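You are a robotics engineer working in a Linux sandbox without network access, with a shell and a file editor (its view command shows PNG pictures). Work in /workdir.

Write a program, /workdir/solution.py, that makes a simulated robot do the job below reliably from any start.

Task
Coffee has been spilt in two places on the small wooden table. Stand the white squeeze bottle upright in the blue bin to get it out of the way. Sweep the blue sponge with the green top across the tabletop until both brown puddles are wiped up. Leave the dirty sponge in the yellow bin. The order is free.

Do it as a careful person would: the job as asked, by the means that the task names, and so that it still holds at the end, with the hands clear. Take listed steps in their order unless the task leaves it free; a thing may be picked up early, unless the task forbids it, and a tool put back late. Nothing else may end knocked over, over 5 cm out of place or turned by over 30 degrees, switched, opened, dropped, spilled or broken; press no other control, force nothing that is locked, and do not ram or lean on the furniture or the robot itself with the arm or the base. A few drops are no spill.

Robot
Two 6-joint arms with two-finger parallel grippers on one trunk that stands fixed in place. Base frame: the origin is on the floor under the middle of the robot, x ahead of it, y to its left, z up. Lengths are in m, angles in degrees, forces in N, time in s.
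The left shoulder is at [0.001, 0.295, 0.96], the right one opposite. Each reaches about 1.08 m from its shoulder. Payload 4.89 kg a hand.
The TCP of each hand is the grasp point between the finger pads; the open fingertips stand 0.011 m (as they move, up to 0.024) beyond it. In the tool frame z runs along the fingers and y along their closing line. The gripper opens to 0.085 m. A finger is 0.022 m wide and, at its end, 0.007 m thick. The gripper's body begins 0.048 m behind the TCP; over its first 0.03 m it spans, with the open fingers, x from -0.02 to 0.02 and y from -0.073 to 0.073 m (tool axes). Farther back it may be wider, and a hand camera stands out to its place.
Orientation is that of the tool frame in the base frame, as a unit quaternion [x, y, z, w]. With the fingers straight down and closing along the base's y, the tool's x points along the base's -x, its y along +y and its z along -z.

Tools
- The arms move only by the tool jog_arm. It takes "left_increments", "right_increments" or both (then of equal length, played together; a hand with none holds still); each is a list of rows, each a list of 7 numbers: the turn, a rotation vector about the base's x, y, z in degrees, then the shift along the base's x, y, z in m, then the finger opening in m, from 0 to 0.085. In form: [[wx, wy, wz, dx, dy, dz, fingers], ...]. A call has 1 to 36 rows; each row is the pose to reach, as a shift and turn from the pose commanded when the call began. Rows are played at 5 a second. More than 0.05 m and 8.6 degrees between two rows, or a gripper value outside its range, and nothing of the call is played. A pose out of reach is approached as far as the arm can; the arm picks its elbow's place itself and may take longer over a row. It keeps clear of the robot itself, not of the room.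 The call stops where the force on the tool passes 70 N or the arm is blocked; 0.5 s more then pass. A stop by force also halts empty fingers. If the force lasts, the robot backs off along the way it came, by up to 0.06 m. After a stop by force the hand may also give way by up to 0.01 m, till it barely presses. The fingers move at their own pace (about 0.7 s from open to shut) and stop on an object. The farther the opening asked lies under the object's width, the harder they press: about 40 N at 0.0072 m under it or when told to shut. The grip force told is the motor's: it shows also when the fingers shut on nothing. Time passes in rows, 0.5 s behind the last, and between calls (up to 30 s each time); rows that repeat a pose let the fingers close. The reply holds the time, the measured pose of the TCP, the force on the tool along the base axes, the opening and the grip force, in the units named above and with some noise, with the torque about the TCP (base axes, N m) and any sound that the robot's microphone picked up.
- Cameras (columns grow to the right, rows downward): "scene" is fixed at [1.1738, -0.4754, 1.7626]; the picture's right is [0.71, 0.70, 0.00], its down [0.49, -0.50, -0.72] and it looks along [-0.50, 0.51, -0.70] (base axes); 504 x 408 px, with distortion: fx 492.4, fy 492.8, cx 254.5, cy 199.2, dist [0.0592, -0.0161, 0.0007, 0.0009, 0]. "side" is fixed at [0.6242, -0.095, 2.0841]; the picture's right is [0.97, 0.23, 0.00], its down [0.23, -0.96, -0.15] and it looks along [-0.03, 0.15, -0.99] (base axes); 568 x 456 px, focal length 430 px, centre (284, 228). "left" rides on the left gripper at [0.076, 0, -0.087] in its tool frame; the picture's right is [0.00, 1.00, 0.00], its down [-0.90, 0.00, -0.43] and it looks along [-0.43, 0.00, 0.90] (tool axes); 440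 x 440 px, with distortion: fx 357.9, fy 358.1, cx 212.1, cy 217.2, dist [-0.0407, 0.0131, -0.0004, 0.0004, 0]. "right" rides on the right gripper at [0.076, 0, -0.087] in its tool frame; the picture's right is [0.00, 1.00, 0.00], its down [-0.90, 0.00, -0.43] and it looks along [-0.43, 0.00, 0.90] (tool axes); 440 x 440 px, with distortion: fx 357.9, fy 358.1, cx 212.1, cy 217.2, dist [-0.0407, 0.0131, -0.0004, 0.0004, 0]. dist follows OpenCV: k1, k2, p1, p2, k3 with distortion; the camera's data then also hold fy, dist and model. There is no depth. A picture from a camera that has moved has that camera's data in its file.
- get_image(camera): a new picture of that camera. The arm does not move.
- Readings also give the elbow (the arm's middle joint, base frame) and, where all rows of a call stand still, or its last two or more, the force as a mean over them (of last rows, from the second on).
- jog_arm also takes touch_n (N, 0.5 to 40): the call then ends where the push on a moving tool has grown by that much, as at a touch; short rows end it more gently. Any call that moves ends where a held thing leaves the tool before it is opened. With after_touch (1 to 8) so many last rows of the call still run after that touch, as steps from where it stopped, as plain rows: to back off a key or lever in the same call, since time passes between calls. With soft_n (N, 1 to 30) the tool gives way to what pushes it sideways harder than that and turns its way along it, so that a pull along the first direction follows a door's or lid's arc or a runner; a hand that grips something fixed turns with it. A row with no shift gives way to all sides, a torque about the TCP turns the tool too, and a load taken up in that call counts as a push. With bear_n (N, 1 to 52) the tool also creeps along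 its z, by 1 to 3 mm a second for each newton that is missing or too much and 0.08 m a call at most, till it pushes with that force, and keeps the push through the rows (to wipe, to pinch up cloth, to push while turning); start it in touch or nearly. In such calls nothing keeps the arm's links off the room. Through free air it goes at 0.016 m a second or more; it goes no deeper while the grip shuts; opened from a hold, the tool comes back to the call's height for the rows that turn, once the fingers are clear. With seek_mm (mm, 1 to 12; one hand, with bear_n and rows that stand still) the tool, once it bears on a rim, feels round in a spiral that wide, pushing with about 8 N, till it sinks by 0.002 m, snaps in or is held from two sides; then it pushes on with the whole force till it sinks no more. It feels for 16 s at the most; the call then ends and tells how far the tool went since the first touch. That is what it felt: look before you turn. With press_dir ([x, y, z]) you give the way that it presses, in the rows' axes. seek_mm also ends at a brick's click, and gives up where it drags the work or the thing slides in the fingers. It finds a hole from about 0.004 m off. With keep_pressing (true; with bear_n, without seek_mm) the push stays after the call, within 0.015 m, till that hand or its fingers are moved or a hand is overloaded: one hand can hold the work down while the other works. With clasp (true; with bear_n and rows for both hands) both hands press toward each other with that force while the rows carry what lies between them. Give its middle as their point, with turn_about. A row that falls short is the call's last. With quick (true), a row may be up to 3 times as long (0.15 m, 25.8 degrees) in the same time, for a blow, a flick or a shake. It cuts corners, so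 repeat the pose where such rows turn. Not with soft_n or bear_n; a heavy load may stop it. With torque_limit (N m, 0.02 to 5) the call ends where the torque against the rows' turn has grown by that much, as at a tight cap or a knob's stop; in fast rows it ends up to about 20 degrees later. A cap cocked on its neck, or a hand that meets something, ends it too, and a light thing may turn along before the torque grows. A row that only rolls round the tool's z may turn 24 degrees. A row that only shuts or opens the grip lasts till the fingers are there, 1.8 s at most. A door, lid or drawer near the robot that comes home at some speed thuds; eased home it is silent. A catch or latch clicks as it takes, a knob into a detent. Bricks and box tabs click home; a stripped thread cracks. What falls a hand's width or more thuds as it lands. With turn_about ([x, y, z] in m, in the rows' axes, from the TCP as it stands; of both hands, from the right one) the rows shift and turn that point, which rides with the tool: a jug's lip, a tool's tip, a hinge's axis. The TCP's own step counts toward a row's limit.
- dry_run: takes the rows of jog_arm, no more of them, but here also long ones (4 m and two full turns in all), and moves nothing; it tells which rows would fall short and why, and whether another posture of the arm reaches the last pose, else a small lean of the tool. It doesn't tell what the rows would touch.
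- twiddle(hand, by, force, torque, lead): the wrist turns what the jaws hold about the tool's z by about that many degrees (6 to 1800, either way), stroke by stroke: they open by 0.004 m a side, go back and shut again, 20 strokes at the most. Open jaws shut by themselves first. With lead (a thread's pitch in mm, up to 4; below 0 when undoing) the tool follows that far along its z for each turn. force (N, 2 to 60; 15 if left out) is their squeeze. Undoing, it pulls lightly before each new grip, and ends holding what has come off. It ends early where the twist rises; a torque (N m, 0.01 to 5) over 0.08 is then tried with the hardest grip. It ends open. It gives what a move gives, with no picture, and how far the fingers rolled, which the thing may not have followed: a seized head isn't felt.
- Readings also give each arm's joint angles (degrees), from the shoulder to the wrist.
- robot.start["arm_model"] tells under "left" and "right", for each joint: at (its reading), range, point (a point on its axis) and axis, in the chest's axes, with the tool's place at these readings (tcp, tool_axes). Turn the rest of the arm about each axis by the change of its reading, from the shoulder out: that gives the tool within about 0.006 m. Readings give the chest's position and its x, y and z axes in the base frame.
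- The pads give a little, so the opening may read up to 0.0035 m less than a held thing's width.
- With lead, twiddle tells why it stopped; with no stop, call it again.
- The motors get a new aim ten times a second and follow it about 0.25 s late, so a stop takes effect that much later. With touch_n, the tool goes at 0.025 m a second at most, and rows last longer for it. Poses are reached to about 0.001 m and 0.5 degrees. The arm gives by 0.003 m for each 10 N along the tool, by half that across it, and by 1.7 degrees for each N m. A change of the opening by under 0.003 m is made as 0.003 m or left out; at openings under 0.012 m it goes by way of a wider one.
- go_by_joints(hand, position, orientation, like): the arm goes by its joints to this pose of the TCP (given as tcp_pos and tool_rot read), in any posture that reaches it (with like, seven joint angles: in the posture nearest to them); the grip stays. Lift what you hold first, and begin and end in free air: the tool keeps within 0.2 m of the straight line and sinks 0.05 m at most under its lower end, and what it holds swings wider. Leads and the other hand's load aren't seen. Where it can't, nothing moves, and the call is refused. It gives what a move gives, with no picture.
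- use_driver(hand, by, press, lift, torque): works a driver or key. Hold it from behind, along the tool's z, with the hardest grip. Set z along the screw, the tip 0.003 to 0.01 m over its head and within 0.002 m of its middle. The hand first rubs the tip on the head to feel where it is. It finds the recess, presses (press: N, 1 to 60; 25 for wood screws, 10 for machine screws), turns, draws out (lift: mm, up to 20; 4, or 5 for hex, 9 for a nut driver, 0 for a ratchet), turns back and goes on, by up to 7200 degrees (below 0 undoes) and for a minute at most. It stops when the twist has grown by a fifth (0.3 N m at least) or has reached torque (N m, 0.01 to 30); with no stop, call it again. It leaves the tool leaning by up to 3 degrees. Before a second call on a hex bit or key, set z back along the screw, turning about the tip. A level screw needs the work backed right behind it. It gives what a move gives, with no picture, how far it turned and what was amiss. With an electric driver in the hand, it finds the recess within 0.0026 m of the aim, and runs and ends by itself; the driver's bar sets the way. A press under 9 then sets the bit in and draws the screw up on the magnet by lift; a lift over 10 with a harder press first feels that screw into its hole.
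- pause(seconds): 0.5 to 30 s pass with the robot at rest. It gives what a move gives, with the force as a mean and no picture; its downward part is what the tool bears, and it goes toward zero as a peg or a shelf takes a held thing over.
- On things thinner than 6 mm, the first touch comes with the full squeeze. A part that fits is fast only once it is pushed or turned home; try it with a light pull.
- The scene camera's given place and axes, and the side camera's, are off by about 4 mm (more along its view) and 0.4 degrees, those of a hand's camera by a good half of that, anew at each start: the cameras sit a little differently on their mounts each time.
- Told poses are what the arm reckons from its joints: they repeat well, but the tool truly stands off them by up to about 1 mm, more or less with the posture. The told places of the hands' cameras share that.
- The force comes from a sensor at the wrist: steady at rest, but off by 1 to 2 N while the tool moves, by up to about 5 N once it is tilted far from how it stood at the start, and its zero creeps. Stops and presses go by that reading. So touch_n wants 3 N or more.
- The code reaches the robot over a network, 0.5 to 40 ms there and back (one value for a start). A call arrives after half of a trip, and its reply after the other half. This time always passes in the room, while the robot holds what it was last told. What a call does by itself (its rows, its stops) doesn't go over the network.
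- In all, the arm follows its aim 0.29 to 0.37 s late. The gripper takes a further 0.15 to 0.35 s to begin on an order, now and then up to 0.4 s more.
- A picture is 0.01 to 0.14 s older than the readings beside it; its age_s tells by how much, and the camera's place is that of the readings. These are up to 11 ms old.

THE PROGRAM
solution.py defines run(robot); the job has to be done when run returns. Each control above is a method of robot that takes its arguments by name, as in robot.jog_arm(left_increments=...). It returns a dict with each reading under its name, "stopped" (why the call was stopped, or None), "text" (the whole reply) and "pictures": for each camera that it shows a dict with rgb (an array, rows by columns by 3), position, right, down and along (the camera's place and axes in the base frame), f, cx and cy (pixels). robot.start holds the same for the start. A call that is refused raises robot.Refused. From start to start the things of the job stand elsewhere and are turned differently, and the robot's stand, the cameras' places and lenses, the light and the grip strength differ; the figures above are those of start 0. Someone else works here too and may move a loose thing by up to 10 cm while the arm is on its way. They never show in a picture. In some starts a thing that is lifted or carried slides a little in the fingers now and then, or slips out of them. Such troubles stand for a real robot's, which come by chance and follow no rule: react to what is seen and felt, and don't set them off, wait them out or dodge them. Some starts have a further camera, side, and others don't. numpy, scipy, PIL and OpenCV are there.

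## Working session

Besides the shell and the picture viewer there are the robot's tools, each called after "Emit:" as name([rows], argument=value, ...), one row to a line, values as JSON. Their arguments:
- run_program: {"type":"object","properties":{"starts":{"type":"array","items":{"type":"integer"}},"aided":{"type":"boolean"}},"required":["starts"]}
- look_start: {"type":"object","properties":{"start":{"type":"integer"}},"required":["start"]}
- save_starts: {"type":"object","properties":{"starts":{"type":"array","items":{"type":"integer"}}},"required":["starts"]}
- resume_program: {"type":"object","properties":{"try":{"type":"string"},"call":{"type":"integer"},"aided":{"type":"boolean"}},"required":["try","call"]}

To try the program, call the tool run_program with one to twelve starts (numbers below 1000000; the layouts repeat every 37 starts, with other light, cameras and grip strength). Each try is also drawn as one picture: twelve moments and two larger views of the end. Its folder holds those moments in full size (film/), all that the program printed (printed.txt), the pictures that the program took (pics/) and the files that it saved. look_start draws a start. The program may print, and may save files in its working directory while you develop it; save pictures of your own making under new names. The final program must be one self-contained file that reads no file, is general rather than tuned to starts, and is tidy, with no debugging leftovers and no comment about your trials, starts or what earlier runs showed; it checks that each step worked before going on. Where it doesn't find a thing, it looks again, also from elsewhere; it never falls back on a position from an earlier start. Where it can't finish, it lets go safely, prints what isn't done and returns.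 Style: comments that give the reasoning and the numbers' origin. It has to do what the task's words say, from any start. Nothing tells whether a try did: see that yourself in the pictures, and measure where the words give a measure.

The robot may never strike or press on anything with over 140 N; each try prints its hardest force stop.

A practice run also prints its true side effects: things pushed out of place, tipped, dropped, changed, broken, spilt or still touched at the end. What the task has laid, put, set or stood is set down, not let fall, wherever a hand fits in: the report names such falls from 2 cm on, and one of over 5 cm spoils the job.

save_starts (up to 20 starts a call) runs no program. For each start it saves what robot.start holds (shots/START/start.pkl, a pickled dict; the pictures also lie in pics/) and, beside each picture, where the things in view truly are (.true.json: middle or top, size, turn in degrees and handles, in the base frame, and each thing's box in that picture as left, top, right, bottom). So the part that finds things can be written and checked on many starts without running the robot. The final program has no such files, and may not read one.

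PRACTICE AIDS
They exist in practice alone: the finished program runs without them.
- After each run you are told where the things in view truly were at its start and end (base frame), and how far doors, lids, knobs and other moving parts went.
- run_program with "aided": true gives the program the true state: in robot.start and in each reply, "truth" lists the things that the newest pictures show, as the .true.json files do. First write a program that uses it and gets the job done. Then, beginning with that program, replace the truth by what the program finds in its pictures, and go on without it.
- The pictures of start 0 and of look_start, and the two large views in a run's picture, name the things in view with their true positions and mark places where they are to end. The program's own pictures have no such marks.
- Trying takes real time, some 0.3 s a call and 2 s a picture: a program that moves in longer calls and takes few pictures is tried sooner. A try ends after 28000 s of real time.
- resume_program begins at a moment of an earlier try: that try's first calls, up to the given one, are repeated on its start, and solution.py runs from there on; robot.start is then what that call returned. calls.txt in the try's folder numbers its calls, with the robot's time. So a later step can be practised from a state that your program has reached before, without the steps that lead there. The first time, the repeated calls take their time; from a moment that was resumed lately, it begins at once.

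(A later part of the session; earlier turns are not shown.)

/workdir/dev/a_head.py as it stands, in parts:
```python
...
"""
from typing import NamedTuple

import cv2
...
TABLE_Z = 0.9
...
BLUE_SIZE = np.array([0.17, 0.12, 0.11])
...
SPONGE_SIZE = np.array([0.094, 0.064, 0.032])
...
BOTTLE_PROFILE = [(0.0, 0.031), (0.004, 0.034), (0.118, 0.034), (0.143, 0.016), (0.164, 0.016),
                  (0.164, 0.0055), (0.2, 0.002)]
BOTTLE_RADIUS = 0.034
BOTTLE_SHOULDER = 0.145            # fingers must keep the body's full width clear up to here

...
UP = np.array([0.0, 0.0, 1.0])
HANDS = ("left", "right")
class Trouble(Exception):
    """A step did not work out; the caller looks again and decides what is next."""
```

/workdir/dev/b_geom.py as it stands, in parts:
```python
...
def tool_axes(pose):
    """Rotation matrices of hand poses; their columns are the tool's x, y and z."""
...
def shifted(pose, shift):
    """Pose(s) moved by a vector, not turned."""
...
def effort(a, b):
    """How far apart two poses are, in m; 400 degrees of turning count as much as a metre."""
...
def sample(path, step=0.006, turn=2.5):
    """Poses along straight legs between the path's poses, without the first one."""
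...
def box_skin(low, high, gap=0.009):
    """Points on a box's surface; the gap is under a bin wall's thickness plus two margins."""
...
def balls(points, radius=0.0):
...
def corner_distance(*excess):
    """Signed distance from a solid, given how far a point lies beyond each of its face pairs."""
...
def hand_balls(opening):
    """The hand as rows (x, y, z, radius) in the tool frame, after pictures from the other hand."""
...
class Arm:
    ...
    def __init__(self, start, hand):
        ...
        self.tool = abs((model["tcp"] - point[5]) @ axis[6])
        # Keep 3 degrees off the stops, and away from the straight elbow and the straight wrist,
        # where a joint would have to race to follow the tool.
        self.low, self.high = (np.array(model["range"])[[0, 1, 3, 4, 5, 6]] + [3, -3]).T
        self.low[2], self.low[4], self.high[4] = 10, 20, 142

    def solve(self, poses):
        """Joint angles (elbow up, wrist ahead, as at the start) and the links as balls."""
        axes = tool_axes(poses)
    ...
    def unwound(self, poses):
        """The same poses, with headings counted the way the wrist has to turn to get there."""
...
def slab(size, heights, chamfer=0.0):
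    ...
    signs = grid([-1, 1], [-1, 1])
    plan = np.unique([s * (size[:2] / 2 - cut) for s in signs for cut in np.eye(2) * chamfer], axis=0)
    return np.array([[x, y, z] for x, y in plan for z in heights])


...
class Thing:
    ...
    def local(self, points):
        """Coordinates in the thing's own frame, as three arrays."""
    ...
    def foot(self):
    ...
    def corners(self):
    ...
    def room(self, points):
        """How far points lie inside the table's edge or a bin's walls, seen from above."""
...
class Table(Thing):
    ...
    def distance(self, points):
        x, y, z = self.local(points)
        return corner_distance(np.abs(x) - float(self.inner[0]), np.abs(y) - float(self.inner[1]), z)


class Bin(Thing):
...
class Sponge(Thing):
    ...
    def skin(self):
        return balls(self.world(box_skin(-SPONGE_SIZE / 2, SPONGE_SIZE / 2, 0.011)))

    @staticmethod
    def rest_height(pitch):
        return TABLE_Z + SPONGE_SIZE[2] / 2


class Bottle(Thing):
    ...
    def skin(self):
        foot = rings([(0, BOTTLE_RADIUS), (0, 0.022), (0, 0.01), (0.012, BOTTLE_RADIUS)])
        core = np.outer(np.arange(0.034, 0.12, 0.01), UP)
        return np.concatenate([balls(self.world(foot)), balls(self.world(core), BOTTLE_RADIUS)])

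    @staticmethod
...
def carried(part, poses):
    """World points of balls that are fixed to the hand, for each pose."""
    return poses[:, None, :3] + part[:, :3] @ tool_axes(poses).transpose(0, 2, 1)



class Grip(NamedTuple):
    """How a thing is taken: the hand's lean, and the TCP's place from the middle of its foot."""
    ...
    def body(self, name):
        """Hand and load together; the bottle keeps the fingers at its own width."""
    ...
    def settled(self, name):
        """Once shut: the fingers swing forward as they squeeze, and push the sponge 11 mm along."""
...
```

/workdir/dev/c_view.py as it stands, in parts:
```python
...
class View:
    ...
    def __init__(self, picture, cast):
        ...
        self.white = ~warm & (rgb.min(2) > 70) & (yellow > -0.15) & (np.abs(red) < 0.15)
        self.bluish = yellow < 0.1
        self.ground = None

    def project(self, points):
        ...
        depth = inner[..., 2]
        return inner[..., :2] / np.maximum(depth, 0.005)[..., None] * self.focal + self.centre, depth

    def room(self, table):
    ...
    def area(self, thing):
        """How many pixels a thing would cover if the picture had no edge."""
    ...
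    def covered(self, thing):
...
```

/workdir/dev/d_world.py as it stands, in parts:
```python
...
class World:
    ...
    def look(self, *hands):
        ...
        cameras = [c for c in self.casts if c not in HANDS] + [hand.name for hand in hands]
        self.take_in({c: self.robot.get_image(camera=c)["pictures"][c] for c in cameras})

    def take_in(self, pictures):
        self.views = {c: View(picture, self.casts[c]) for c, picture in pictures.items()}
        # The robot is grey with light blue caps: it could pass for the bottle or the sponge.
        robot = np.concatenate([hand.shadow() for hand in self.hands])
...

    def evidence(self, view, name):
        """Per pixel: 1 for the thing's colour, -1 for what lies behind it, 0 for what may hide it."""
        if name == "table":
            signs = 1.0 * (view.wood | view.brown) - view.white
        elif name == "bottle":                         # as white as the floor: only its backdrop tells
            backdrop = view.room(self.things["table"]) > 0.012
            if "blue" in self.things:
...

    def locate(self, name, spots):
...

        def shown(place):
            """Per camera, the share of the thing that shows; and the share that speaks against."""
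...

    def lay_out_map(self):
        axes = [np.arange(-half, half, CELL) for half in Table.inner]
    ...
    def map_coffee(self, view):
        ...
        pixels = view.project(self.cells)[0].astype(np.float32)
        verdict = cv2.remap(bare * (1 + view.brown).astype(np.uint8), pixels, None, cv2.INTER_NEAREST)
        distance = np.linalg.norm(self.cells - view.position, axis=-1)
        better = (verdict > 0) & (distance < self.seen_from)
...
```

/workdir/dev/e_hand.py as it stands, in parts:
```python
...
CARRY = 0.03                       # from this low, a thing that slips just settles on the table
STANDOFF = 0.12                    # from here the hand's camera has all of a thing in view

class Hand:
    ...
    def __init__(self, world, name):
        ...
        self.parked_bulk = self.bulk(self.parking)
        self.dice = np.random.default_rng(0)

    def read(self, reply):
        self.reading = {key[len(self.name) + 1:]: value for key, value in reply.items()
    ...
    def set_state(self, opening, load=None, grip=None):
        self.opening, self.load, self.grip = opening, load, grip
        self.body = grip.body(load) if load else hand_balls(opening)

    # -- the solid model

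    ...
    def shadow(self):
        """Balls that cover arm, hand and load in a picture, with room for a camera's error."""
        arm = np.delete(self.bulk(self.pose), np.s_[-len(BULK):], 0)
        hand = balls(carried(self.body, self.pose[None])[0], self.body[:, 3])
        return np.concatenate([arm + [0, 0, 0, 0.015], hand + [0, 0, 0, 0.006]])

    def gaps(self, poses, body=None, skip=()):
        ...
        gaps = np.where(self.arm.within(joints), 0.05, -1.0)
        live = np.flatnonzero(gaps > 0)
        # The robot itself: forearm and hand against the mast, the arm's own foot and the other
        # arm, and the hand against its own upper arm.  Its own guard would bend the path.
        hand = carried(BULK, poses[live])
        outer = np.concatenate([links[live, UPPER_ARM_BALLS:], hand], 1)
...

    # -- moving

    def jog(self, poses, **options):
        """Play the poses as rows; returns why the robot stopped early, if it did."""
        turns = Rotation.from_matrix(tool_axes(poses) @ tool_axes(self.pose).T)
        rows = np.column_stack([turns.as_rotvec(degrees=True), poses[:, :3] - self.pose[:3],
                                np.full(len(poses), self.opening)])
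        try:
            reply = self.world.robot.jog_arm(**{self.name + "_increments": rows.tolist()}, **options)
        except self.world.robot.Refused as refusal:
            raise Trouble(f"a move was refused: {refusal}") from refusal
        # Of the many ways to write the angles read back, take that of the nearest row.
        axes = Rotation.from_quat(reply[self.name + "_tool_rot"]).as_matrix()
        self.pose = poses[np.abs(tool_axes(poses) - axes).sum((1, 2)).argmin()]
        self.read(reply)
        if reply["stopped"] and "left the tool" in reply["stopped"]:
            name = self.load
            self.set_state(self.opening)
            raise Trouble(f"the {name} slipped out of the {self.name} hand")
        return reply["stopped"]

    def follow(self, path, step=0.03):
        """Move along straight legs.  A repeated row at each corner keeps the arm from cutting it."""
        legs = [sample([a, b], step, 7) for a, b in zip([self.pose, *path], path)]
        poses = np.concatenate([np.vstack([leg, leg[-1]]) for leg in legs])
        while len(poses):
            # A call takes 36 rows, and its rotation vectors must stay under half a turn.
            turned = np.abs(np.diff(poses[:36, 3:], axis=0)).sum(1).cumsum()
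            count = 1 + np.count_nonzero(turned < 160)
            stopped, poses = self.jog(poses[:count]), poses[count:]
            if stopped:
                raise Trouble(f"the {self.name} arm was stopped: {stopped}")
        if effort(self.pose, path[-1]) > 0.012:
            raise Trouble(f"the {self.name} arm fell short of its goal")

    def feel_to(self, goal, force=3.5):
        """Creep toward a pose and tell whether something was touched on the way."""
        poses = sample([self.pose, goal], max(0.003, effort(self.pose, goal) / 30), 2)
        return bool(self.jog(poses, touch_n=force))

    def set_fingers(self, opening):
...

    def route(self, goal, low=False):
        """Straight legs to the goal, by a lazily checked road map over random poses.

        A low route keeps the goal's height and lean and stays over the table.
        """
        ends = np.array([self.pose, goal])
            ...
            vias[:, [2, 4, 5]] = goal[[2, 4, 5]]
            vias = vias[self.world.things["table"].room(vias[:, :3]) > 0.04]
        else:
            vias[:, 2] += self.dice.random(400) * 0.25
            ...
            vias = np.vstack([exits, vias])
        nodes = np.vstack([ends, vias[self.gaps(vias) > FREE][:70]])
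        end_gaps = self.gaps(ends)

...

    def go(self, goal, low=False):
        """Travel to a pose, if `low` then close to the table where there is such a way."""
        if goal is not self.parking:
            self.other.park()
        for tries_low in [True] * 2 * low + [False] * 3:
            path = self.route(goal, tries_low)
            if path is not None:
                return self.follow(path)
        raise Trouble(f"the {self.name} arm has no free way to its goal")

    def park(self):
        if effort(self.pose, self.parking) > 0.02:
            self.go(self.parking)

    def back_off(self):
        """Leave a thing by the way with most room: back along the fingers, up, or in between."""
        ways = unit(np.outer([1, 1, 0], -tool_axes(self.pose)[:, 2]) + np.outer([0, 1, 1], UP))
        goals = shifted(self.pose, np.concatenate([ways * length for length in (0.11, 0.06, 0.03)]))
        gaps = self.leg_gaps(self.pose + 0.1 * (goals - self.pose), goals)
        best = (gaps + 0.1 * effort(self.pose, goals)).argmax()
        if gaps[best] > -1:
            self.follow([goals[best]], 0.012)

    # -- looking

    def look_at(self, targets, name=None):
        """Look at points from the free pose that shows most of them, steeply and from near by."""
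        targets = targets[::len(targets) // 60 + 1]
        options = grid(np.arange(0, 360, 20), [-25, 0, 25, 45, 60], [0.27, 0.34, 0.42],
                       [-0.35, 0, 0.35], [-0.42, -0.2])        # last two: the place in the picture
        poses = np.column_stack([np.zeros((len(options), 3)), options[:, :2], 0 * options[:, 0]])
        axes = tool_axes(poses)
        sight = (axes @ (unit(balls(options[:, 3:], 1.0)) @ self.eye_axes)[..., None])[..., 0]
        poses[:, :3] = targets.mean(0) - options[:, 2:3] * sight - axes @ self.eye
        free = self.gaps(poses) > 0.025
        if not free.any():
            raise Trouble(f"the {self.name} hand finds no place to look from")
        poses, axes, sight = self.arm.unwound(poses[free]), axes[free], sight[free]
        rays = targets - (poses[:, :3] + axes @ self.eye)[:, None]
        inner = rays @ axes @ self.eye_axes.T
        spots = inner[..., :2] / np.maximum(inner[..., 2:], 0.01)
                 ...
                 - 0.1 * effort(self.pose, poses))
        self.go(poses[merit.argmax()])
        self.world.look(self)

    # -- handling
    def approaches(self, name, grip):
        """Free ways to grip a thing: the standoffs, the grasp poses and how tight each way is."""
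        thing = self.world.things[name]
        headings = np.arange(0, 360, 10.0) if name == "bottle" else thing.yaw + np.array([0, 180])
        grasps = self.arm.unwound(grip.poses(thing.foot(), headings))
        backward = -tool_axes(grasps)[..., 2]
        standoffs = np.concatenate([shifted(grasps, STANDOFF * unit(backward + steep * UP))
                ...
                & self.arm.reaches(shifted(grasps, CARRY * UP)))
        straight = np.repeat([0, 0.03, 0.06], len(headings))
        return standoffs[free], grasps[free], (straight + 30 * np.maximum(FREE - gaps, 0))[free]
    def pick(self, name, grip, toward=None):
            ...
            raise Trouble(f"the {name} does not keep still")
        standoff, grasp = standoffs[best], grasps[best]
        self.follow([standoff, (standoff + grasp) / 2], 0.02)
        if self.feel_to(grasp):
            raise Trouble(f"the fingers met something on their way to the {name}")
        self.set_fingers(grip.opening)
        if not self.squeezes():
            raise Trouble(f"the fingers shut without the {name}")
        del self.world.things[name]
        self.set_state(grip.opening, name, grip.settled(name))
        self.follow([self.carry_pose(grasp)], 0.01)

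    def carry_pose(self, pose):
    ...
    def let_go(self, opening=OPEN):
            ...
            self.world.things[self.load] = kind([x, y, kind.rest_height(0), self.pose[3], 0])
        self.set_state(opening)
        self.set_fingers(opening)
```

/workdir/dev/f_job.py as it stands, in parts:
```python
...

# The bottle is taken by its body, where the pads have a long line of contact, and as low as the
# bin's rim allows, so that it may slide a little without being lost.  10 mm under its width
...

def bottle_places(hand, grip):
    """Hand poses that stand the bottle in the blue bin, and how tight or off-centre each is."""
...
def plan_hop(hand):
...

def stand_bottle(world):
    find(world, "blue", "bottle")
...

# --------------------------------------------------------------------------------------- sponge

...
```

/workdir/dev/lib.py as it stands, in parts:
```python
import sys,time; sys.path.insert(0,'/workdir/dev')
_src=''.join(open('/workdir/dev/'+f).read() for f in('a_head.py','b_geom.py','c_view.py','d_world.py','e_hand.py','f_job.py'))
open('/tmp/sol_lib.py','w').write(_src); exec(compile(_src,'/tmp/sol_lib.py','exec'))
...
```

```bash
cd /workdir/dev && python - <<'E'
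def sub(f,*pairs):
    s=open(f).read()
    for a,b in pairs:
        assert s.count(a)==1,(f,a,s.count(a)); s=s.replace(a,b)
    open(f,'w').write(s)
sub('a_head.py',("from typing import NamedTuple\n","import re\nfrom typing import NamedTuple\n"),
 ("BOTTLE_SHOULDER = 0.145            # fingers must keep the body's full width clear up to here",
  "BOTTLE_SHOULDER = 0.145            # the pads feel the body's full width up to about here"))
sub('b_geom.py',
("""        # Keep 3 degrees off the stops, and away from the straight elbow and the straight wrist,
        # where a joint would have to race to follow the tool.
        self.low, self.high = (np.array(model["range"])[[0, 1, 3, 4, 5, 6]] + [3, -3]).T
        self.low[2], self.low[4], self.high[4] = 10, 20, 142
""","""        self.low, self.high = (np.array(model["range"])[[0, 1, 3, 4, 5, 6]] + [3, -3]).T
        self.low[1] = -42                          # farther back, the elbow can meet the mast
        self.low[2], self.low[4] = 10, 20          # near straight, elbow or wrist would have to race
        self.high[4] = 142                         # beyond, the hand can meet its own forearm
"""),
("""    plan = np.unique([s * (size[:2] / 2 - cut) for s in signs for cut in np.eye(2) * chamfer], axis=0)
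    return np.array([[x, y, z] for x, y in plan for z in heights])""",
"""    plan = [sign * (size[:2] / 2 - cut) for sign in signs for cut in np.eye(2) * chamfer]
    return np.array([[x, y, z] for x, y in np.unique(plan, axis=0) for z in heights])"""),
("""        x, y, z = self.local(points)
        return corner_distance(np.abs(x) - float(self.inner[0]), np.abs(y) - float(self.inner[1]), z)
""","""        x, y, z = self.local(points)
        length, width = self.inner.tolist()
        return corner_distance(np.abs(x) - length, np.abs(y) - width, z)
"""),
("""        return balls(self.world(box_skin(-SPONGE_SIZE / 2, SPONGE_SIZE / 2, 0.011)))
""","""        return balls(self.world(box_skin(-SPONGE_SIZE / 2, SPONGE_SIZE / 2, 0.011)))

    def grasps(self, grip):
        \"\"\"Hand poses that take it across its width, from either end.\"\"\"
        return grip.poses(self.foot(), self.yaw + np.array([0, 180]))
"""),
("""        core = np.outer(np.arange(0.034, 0.12, 0.01), UP)
        return np.concatenate([balls(self.world(foot)), balls(self.world(core), BOTTLE_RADIUS)])
""","""        heights = np.arange(BOTTLE_RADIUS, 0.2, 0.01)
        core = balls(self.world(np.outer(heights, UP)), np.interp(heights, *zip(*BOTTLE_PROFILE)))
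        return np.concatenate([balls(self.world(foot)), core])

    def upright(self):
        return abs(self.pitch) < 10

    def grasps(self, grip):
        \"\"\"Hand poses all round it; if it lies or leans, the two that are tilted along with it.\"\"\"
        if self.upright():
            return grip.poses(self.foot(), np.arange(0, 360, 10.0))
        poses = grip.poses(np.zeros(3), np.array([0.0, 180]))
        turns = [[self.yaw, -self.pitch, 0], [self.yaw, self.pitch, 0]]
        return np.column_stack([self.world(poses[:, :3]), poses[:, 3:] + turns])
"""),
("transpose(0, 2, 1)\n\n\n\nclass Grip","transpose(0, 2, 1)\n\n\nclass Grip"))
sub('c_view.py',
("""        self.bluish = yellow < 0.1
""","""        self.bluish = yellow < 0.1
        self.backdrop = self.wood | self.brown | self.blue | self.yellow   # never a thing in hand
"""),
("""        return inner[..., :2] / np.maximum(depth, 0.005)[..., None] * self.focal + self.centre, depth
""","""        rays = inner[..., :2] / np.maximum(depth, 0.005)[..., None]
        return rays * self.focal + self.centre, depth
"""))
s=open('d_world.py').read()
a=s.index("        def shown(place):"); b=s.index("    def lay_out_map")
s=s[:a]+'''        def count(place, sign):
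            """Per camera, the pixels in the outline that speak for (1) or against (-1) a place."""
            return np.array([total(camera, 1.0 * (sign * image > 0.4), place[None])[0]
                             for camera, image in signs.items()])

        def share(place, sign=1):
            return count(place, sign) / [view.area(kind(place)) for view in self.views.values()]

        def fits(place, least=0.2):
            return share(place).max() > least and count(place, 1).sum() > 3 * count(place, -1).sum()

        place = climb(score, kind, known.place, 0.004)[1] if known else None
        bare = share(known.place, -1).max() if known else 1
        if not known or not fits(place, 0.7):
            found = search(score, kind, spots)
            # What is merely hidden has not moved, unless most of it shows somewhere else.
            if not known or (fits(found, 0.2 if bare > 0.2 else 0.6)
                             and score(found[None]) > 1.1 * score(place[None])):
                place = found
        if not fits(place):
            if known and bare > 0.5:
                del self.things[name]
            return
        self.seen.add(name)
        shares = dict(zip(self.views, share(place)))
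        close = any(shares[camera] > 0.55 and np.linalg.norm(view.position - place[:3]) < CLOSE
                    for camera, view in self.views.items())
        if known and not close and score(known.place[None]) > 0.88 * score(place[None]):
            return                                     # unmoved: keep what a better view gave
        self.things[name] = kind(place)
        if close or not known:
            # A fixed camera is up to 15 mm off, but always by the same amount.  Noted here, that
            # lets it follow the thing later, when the hand is full.
            for camera, view in self.views.items():
                if camera not in HANDS and shares[camera] > 0.6:
                    image = signs[camera]
                    own = climb(lambda places: view.total(image, kind, places), kind, place, 0.004)
                    self.bias[camera, name] = (own[1] - place) * [1, 1, 0, 1, 0]

'''+s[b:]
open('d_world.py','w').write(s)
sub('d_world.py',
("""        self.take_in({c: self.robot.get_image(camera=c)["pictures"][c] for c in cameras})
""","""        if self.stale or not self.views.keys() >= set(cameras):
            self.take_in({c: self.robot.get_image(camera=c)["pictures"][c] for c in cameras})
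        for hand in hands:
            hand.check_seat(self.views[hand.name])
"""),
("""        # The robot is grey""","""        self.stale, self.seen = False, set()
        # The robot is grey"""),
('''"""Per pixel: 1 for the thing's colour, -1 for what lies behind it, 0 for what may hide it."""''',
 '''"""Per pixel: 1 for the thing's colour, -1 for its backdrop, 0 for what may hide it."""'''),
("""        elif name == "bottle":                         # as white as the floor: only its backdrop tells
""","""        elif name == "bottle":                 # as white as the floor, so its backdrop has to tell
"""),
("""        verdict = cv2.remap(bare * (1 + view.brown).astype(np.uint8), pixels, None, cv2.INTER_NEAREST)
""","""        verdicts = bare * (1 + view.brown).astype(np.uint8)        # 0 unseen, 1 dry, 2 coffee
        verdict = cv2.remap(verdicts, pixels, None, cv2.INTER_NEAREST)
"""))
s=open('e_hand.py').read()
a=s.index("    # -- moving"); b=s.index("    def route(")
s=s[:a]+'''    # -- moving

    def rows(self, poses):
        """Poses as the argument of jog_arm or dry_run."""
        turns = Rotation.from_matrix(tool_axes(poses) @ tool_axes(self.pose).T)
        rows = np.column_stack([turns.as_rotvec(degrees=True), poses[:, :3] - self.pose[:3],
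                                np.full(len(poses), self.opening)])
        return {self.name + "_increments": rows.tolist()}

    def jog(self, poses, **options):
        """Play the poses as rows; returns why the robot stopped early, if it did."""
        reply = self.world.robot.jog_arm(**self.rows(poses), **options)
        self.world.stale = True
        # Of the many ways to write the angles read back, take that of the nearest row.
        axes = Rotation.from_quat(reply[self.name + "_tool_rot"]).as_matrix()
        self.pose = poses[np.abs(tool_axes(poses) - axes).sum((1, 2)).argmin()]
        self.read(reply)
        if self.load and (not self.squeezes() or "left the tool" in (reply["stopped"] or "")):
            raise Trouble(f"the {self.load} has slipped out of the {self.name} hand")
        return reply["stopped"]

    def rehearse(self, poses):
        """Ask the robot first: a row that fell short would bend the path that was checked."""
        answer = self.world.robot.dry_run(**self.rows(poses))["text"]
        short = re.search(r"fall short: row (\\d+)", answer)
        if short:
            self.barred.append(poses[int(short[1]) - 1])
            raise Trouble(answer)

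    def follow(self, path, step=0.03):
        """Move along straight legs; a repeated row at each corner keeps the arm from cutting it."""
        legs = [sample([a, b], step, 7) for a, b in zip([self.pose, *path], path)]
        poses = np.concatenate([np.vstack([leg, leg[-1]]) for leg in legs])
        while len(poses):
            # A call takes 36 rows, and its rotation vectors must stay under half a turn.
            turned = np.abs(np.diff(poses[:36, 3:], axis=0)).sum(1).cumsum()
            count = 1 + np.count_nonzero(turned < 160)
            part, poses = np.vstack([self.pose, poses[:count]]), poses[count:]
            self.rehearse(part[1:])
            stopped = self.jog(part[1:])
            if stopped or effort(self.pose, part[-1]) > 0.012:
                # Something unforeseen is in the way: step back, and do not come here again.
                reached = effort(part, self.pose).argmin()
                self.barred.append(part[min(reached + 1, count)])
                self.jog(sample([self.pose, part[max(reached - 2, 0)]], 0.01))
                raise Trouble(f"the {self.name} arm was held up: {stopped or 'it fell short'}")

    def feel_to(self, goal):
        """Creep toward a pose and tell whether something was touched on the way."""
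        poses = sample([self.pose, goal], max(0.003, effort(self.pose, goal) / 30), 2)
        return bool(self.jog(poses, touch_n=3.5))      # just above the sensor's error in motion

    def set_fingers(self, opening):
        self.opening = opening
        self.jog(np.tile(self.pose, (5, 1)))           # the fingers need up to 1.4 s

'''+s[b:]
a=s.index("    def go(self"); b=s.index("    def park(")
s=s[:a]+'''    def go(self, goal, low=False):
        """Travel to a pose, if `low` then close to the table where there is such a way.

        Near the things it goes in stages and looks in between, for they may be moved meanwhile.
        """
        if goal is not self.parking:
            self.other.park()
        if effort(self.pose, goal) < 0.002:
            return
        if self.pose[2] < HIGH:
            self.glance()
        routes = (self.route(goal, tries_low) for tries_low in [True] * 2 * low + [False] * 3)
        path = next((path for path in routes if path is not None), None)
        if path is None:
            raise Trouble(f"the {self.name} arm has no free way to its goal")
        # If the bottle slides down onto the table, a stage of 7 cm tips it too little to topple.
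        stage = 0.07 if self.load == "bottle" and low else 0.25
        for a, b in zip([self.pose, *path], path):
            if min(a[2], b[2]) > HIGH:
                self.follow([b])
                continue
            for end in np.linspace(a, b, int(effort(a, b) / stage) + 2)[1:]:
                self.watch([end])
                self.follow([end])

    def glance(self):
        """Look over the table and, if the bottle is in hand, at how it sits."""
        slid = self.slid
        self.world.look(*[self] * (self.load == "bottle"))
        if self.slid and not slid:
            raise Trouble(f"the {self.load} has slid in the fingers")

    def watch(self, path, skip=()):
        """Make sure by a glance that a path is still free."""
        self.glance()
        gaps = self.gaps(np.vstack([self.pose, sample([self.pose, *path])]), skip=skip)
        if gaps.min() < min(gaps[0] - TIGHT, 0):
            raise Trouble(f"something now stands in the {self.name} arm's way")

'''+s[b:]
open('e_hand.py','w').write(s)
sub('e_hand.py',
("STANDOFF = 0.12 ","HIGH = TABLE_Z + 0.3               # a TCP above this is 10 cm clear of the tallest thing\nSTANDOFF = 0.12 "),
("""        self.dice = np.random.default_rng(0)
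""","""        self.dice = np.random.default_rng(0)
        self.barred = []                               # poses that the real arm did not get to
"""),
("""        self.body = grip.body(load) if load else hand_balls(opening)
""","""        self.body = grip.body(load) if load else hand_balls(opening)
        self.seat, self.slid = None, False
"""),
('''"""Balls that cover arm, hand and load in a picture, with room for a camera's error."""''','''"""Balls that cover arm, hand and load in a picture, with 6 mm for a camera's error."""'''),
("return np.concatenate([arm + [0, 0, 0, 0.015], hand + [0, 0, 0, 0.006]])","return np.concatenate([arm, hand]) + [0, 0, 0, 0.006]"),
("""        live = np.flatnonzero(gaps > 0)
""","""        live = np.flatnonzero(gaps > 0)
        for pose in self.barred:
            gaps = np.minimum(gaps, effort(poses, pose) - 0.04)
"""),
("""        A low route keeps the goal's height and lean and stays over the table.
""","""        A low route keeps the goal's height and lean.  A load stays over the table.
"""),
("""            vias = vias[self.world.things["table"].room(vias[:, :3]) > 0.04]
""",""),
("""        nodes = np.vstack([ends, vias[self.gaps(vias) > FREE][:70]])
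""","""        nodes = np.vstack([ends, vias[(self.gaps(vias) > FREE) & self.safe_over(vias)][:70]])
"""),
("""    def route(self, goal""","""    def safe_over(self, poses):
        \"\"\"Whether the load, if there is one, would land on the table from these poses.\"\"\"
        return self.world.things["table"].room(poses[:, :3]) > 0.04 if self.load else True

    def route(self, goal"""),
("free = self.gaps(poses) > 0.025\n","free = (self.gaps(poses) > 0.025) & self.safe_over(poses)\n"),
("""        self.go(poses[merit.argmax()])
        self.world.look(self)
""","""        self.go(poses[merit.argmax()], low=bool(self.load))
        self.world.look(self)

    def check_seat(self, view):
        \"\"\"A load that has slid uncovers backdrop; one that sits well uncovers 3 % at most.\"\"\"
        if self.seat is not None:
            self.slid |= bool((view.backdrop & self.seat).sum() > 0.1 * self.seat.sum())
"""),
("""        thing = self.world.things[name]
        headings = np.arange(0, 360, 10.0) if name == "bottle" else thing.yaw + np.array([0, 180])
        grasps = self.arm.unwound(grip.poses(thing.foot(), headings))
""","""        grasps = self.arm.unwound(self.world.things[name].grasps(grip))
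"""),
("np.repeat([0, 0.03, 0.06], len(headings))","np.repeat([0, 0.03, 0.06], len(grasps) // 3)"),
("""        del self.world.things[name]
        self.set_state(grip.opening, name, grip.settled(name))
        self.follow([self.carry_pose(grasp)], 0.01)
""","""        thing = self.world.things.pop(name)
        self.set_state(grip.opening, name, grip.settled(name))
        self.world.look(self)
        view = self.world.views[self.name]
        self.seat = view.covered(thing) & ~view.backdrop
        self.follow([shifted(grasp, (self.grip.height - grip.height + CARRY) * UP)], 0.01)
"""),
("""        self.follow([standoff, (standoff + grasp) / 2], 0.02)
""","""        self.follow([standoff, (standoff + grasp) / 2], 0.02)
        self.world.look()
        moved = self.world.things.get(name)
        if not moved or np.linalg.norm(moved.at - thing.at) > 0.015:
            raise Trouble(f"the {name} was moved as the hand came up")
"""),
("""        standoff, grasp = standoffs[best], grasps[best]
""","""        thing, standoff, grasp = self.world.things[name], standoffs[best], grasps[best]
"""),
("        thing = self.world.things.pop(name)\n","        self.world.things.pop(name)\n"),
("""        self.set_state(opening)
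        self.set_fingers(opening)""","""        self.set_state(opening)
        self.set_fingers(opening)

    def still_holds(self):
        \"\"\"Feel for the load again once the fingers have had time to settle.\"\"\"
        self.read(self.world.robot.pause(seconds=1))
        return self.squeezes()"""))
E
python - <<'E'
import os; os.chdir('/workdir/dev')
s=open('f_job.py').read()
a=s.index("# The bottle is taken by its body"); b=s.index("def bottle_places")
s=s[:a]+'''# The bottle is taken by its body, as low as the bin's rim allows and 8 mm short of its axis: there
# the leaning pads have their longest line of contact.  10 mm under its width gives the full
# squeeze.  With the camera on top, the hand sees where it is going, so those grips come first.
BOTTLE_GRIPS = [Grip(side * lean, height, side * 0.008, 0.058) for side in (1, -1)
                for lean, height in ((55, 0.112), (55, 0.122), (68, 0.122), (68, 0.132))]
SLIDE = 0.05                       # the bottle can slide this far before the pads lose it
HOP = BLUE_SIZE[2] + SLIDE         # so at this lift it clears the rim in any case


'''+s[b:]
a=s.index("def stand_bottle"); b=s.index("# --------------------------------------------------------------------------------------- sponge")
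s=s[:a]+'''def lift_over_rim(hand):
    """Carry the bottle low to the blue bin and lift it over the rim; returns its place inside."""
    world, above = hand.world, False
    ready, place = plan_hop(hand)
    for _ in range(5):
        if above:
            hand.follow([shifted(ready, (HOP - CARRY) * UP), shifted(place, HOP * UP)], 0.045)
        else:
            hand.go(ready, low=True)
        known = world.things["blue"].corners()
        world.look(hand)
        need(world, "blue")
        stayed = np.abs(world.things["blue"].corners() - known).max() < 0.008
        if above and stayed:
            return place
        if hand.slid:
            raise Trouble("the bottle has slid in the fingers")
        if above:
            places, costs = bottle_places(hand, hand.grip)
            if not len(places):
                raise Trouble(f"the blue bin was moved out of the {hand.name} hand's reach")
            ready = hand.carry_pose(hand.pose)
            place = places[(costs + effort(hand.pose, places)).argmin()]
            hand.watch([shifted(place, HOP * UP)])
        else:
            ready, place = plan_hop(hand)
            above = stayed and effort(hand.pose, ready) < 0.045
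            if above:
                hand.go(ready, low=True)
    raise Trouble("the blue bin does not keep still")


def stand_bottle(world):
    find(world, "blue", "bottle")
    plan_bottle(world)[0].look_at(world.things["blue"].corners(), "blue")
    find(world, "blue", "bottle")
    hand, grip, place = plan_bottle(world)
    # If it has slipped into the bin, it is only taken up again to be set down properly.
    inside = world.things["blue"].room(world.things["bottle"].at) > 0
    if place is None or not (inside or world.things["bottle"].upright()):
        pass_on(world, "bottle", BOTTLE_GRIPS, hand, grip)
        raise Replan
    hand.pick("bottle", grip, place)
    if inside:
        hand.go(shifted(place, CARRY * UP))
    else:
        place = lift_over_rim(hand)
        hand.follow([shifted(place, (SLIDE + 0.005) * UP)], 0.04)
    hand.set_down(place)
    hand.back_off()
    world.look(hand)


def bottle_stands(world):
    bottle, blue = world.things.get("bottle"), world.things.get("blue")
    return bool("bottle" in world.seen and blue and bottle.upright() and blue.room(bottle.at) > 0.02)


'''+s[b:]
open('f_job.py','w').write(s)
E
grep -n "" f_job.py | sed -n 118,135p
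```

```text
118:
119:# --------------------------------------------------------------------------------------- sponge
120:
121:# The sponge is taken across its width, near its tail, by a hand that leans along it: that reaches
122:# farthest, and lets the sponge go deep into the yellow bin while the wide knuckles stay outside.
123:# Squeezed to 34 mm it holds with 6 to 7 N; the shut fingertips then stay 8 mm above its sole.
124:WIPE_GRIP = Grip(45, 0.033, 0.026, 0.034)
125:SPONGE_GRIPS = [WIPE_GRIP] + [Grip(lean, 0.035, back, 0.034)
126:                              for lean in (25, 0, -25) for back in (0, 0.02, -0.02)]
127:SPONGE_FREE = 0.068                # the opening at which it is released
128:SWATH = 0.018                      # half a lane; the sponge clears 0.031, so most spots get two
129:NOSE = 0.043                       # it wipes this far ahead of its middle
130:PUDDLE_REACH = 0.085               # a puddle is up to 0.13 long
131:
132:
133:def take_sponge(hand, toward=None):
134:    if hand.load:
135:        return
```

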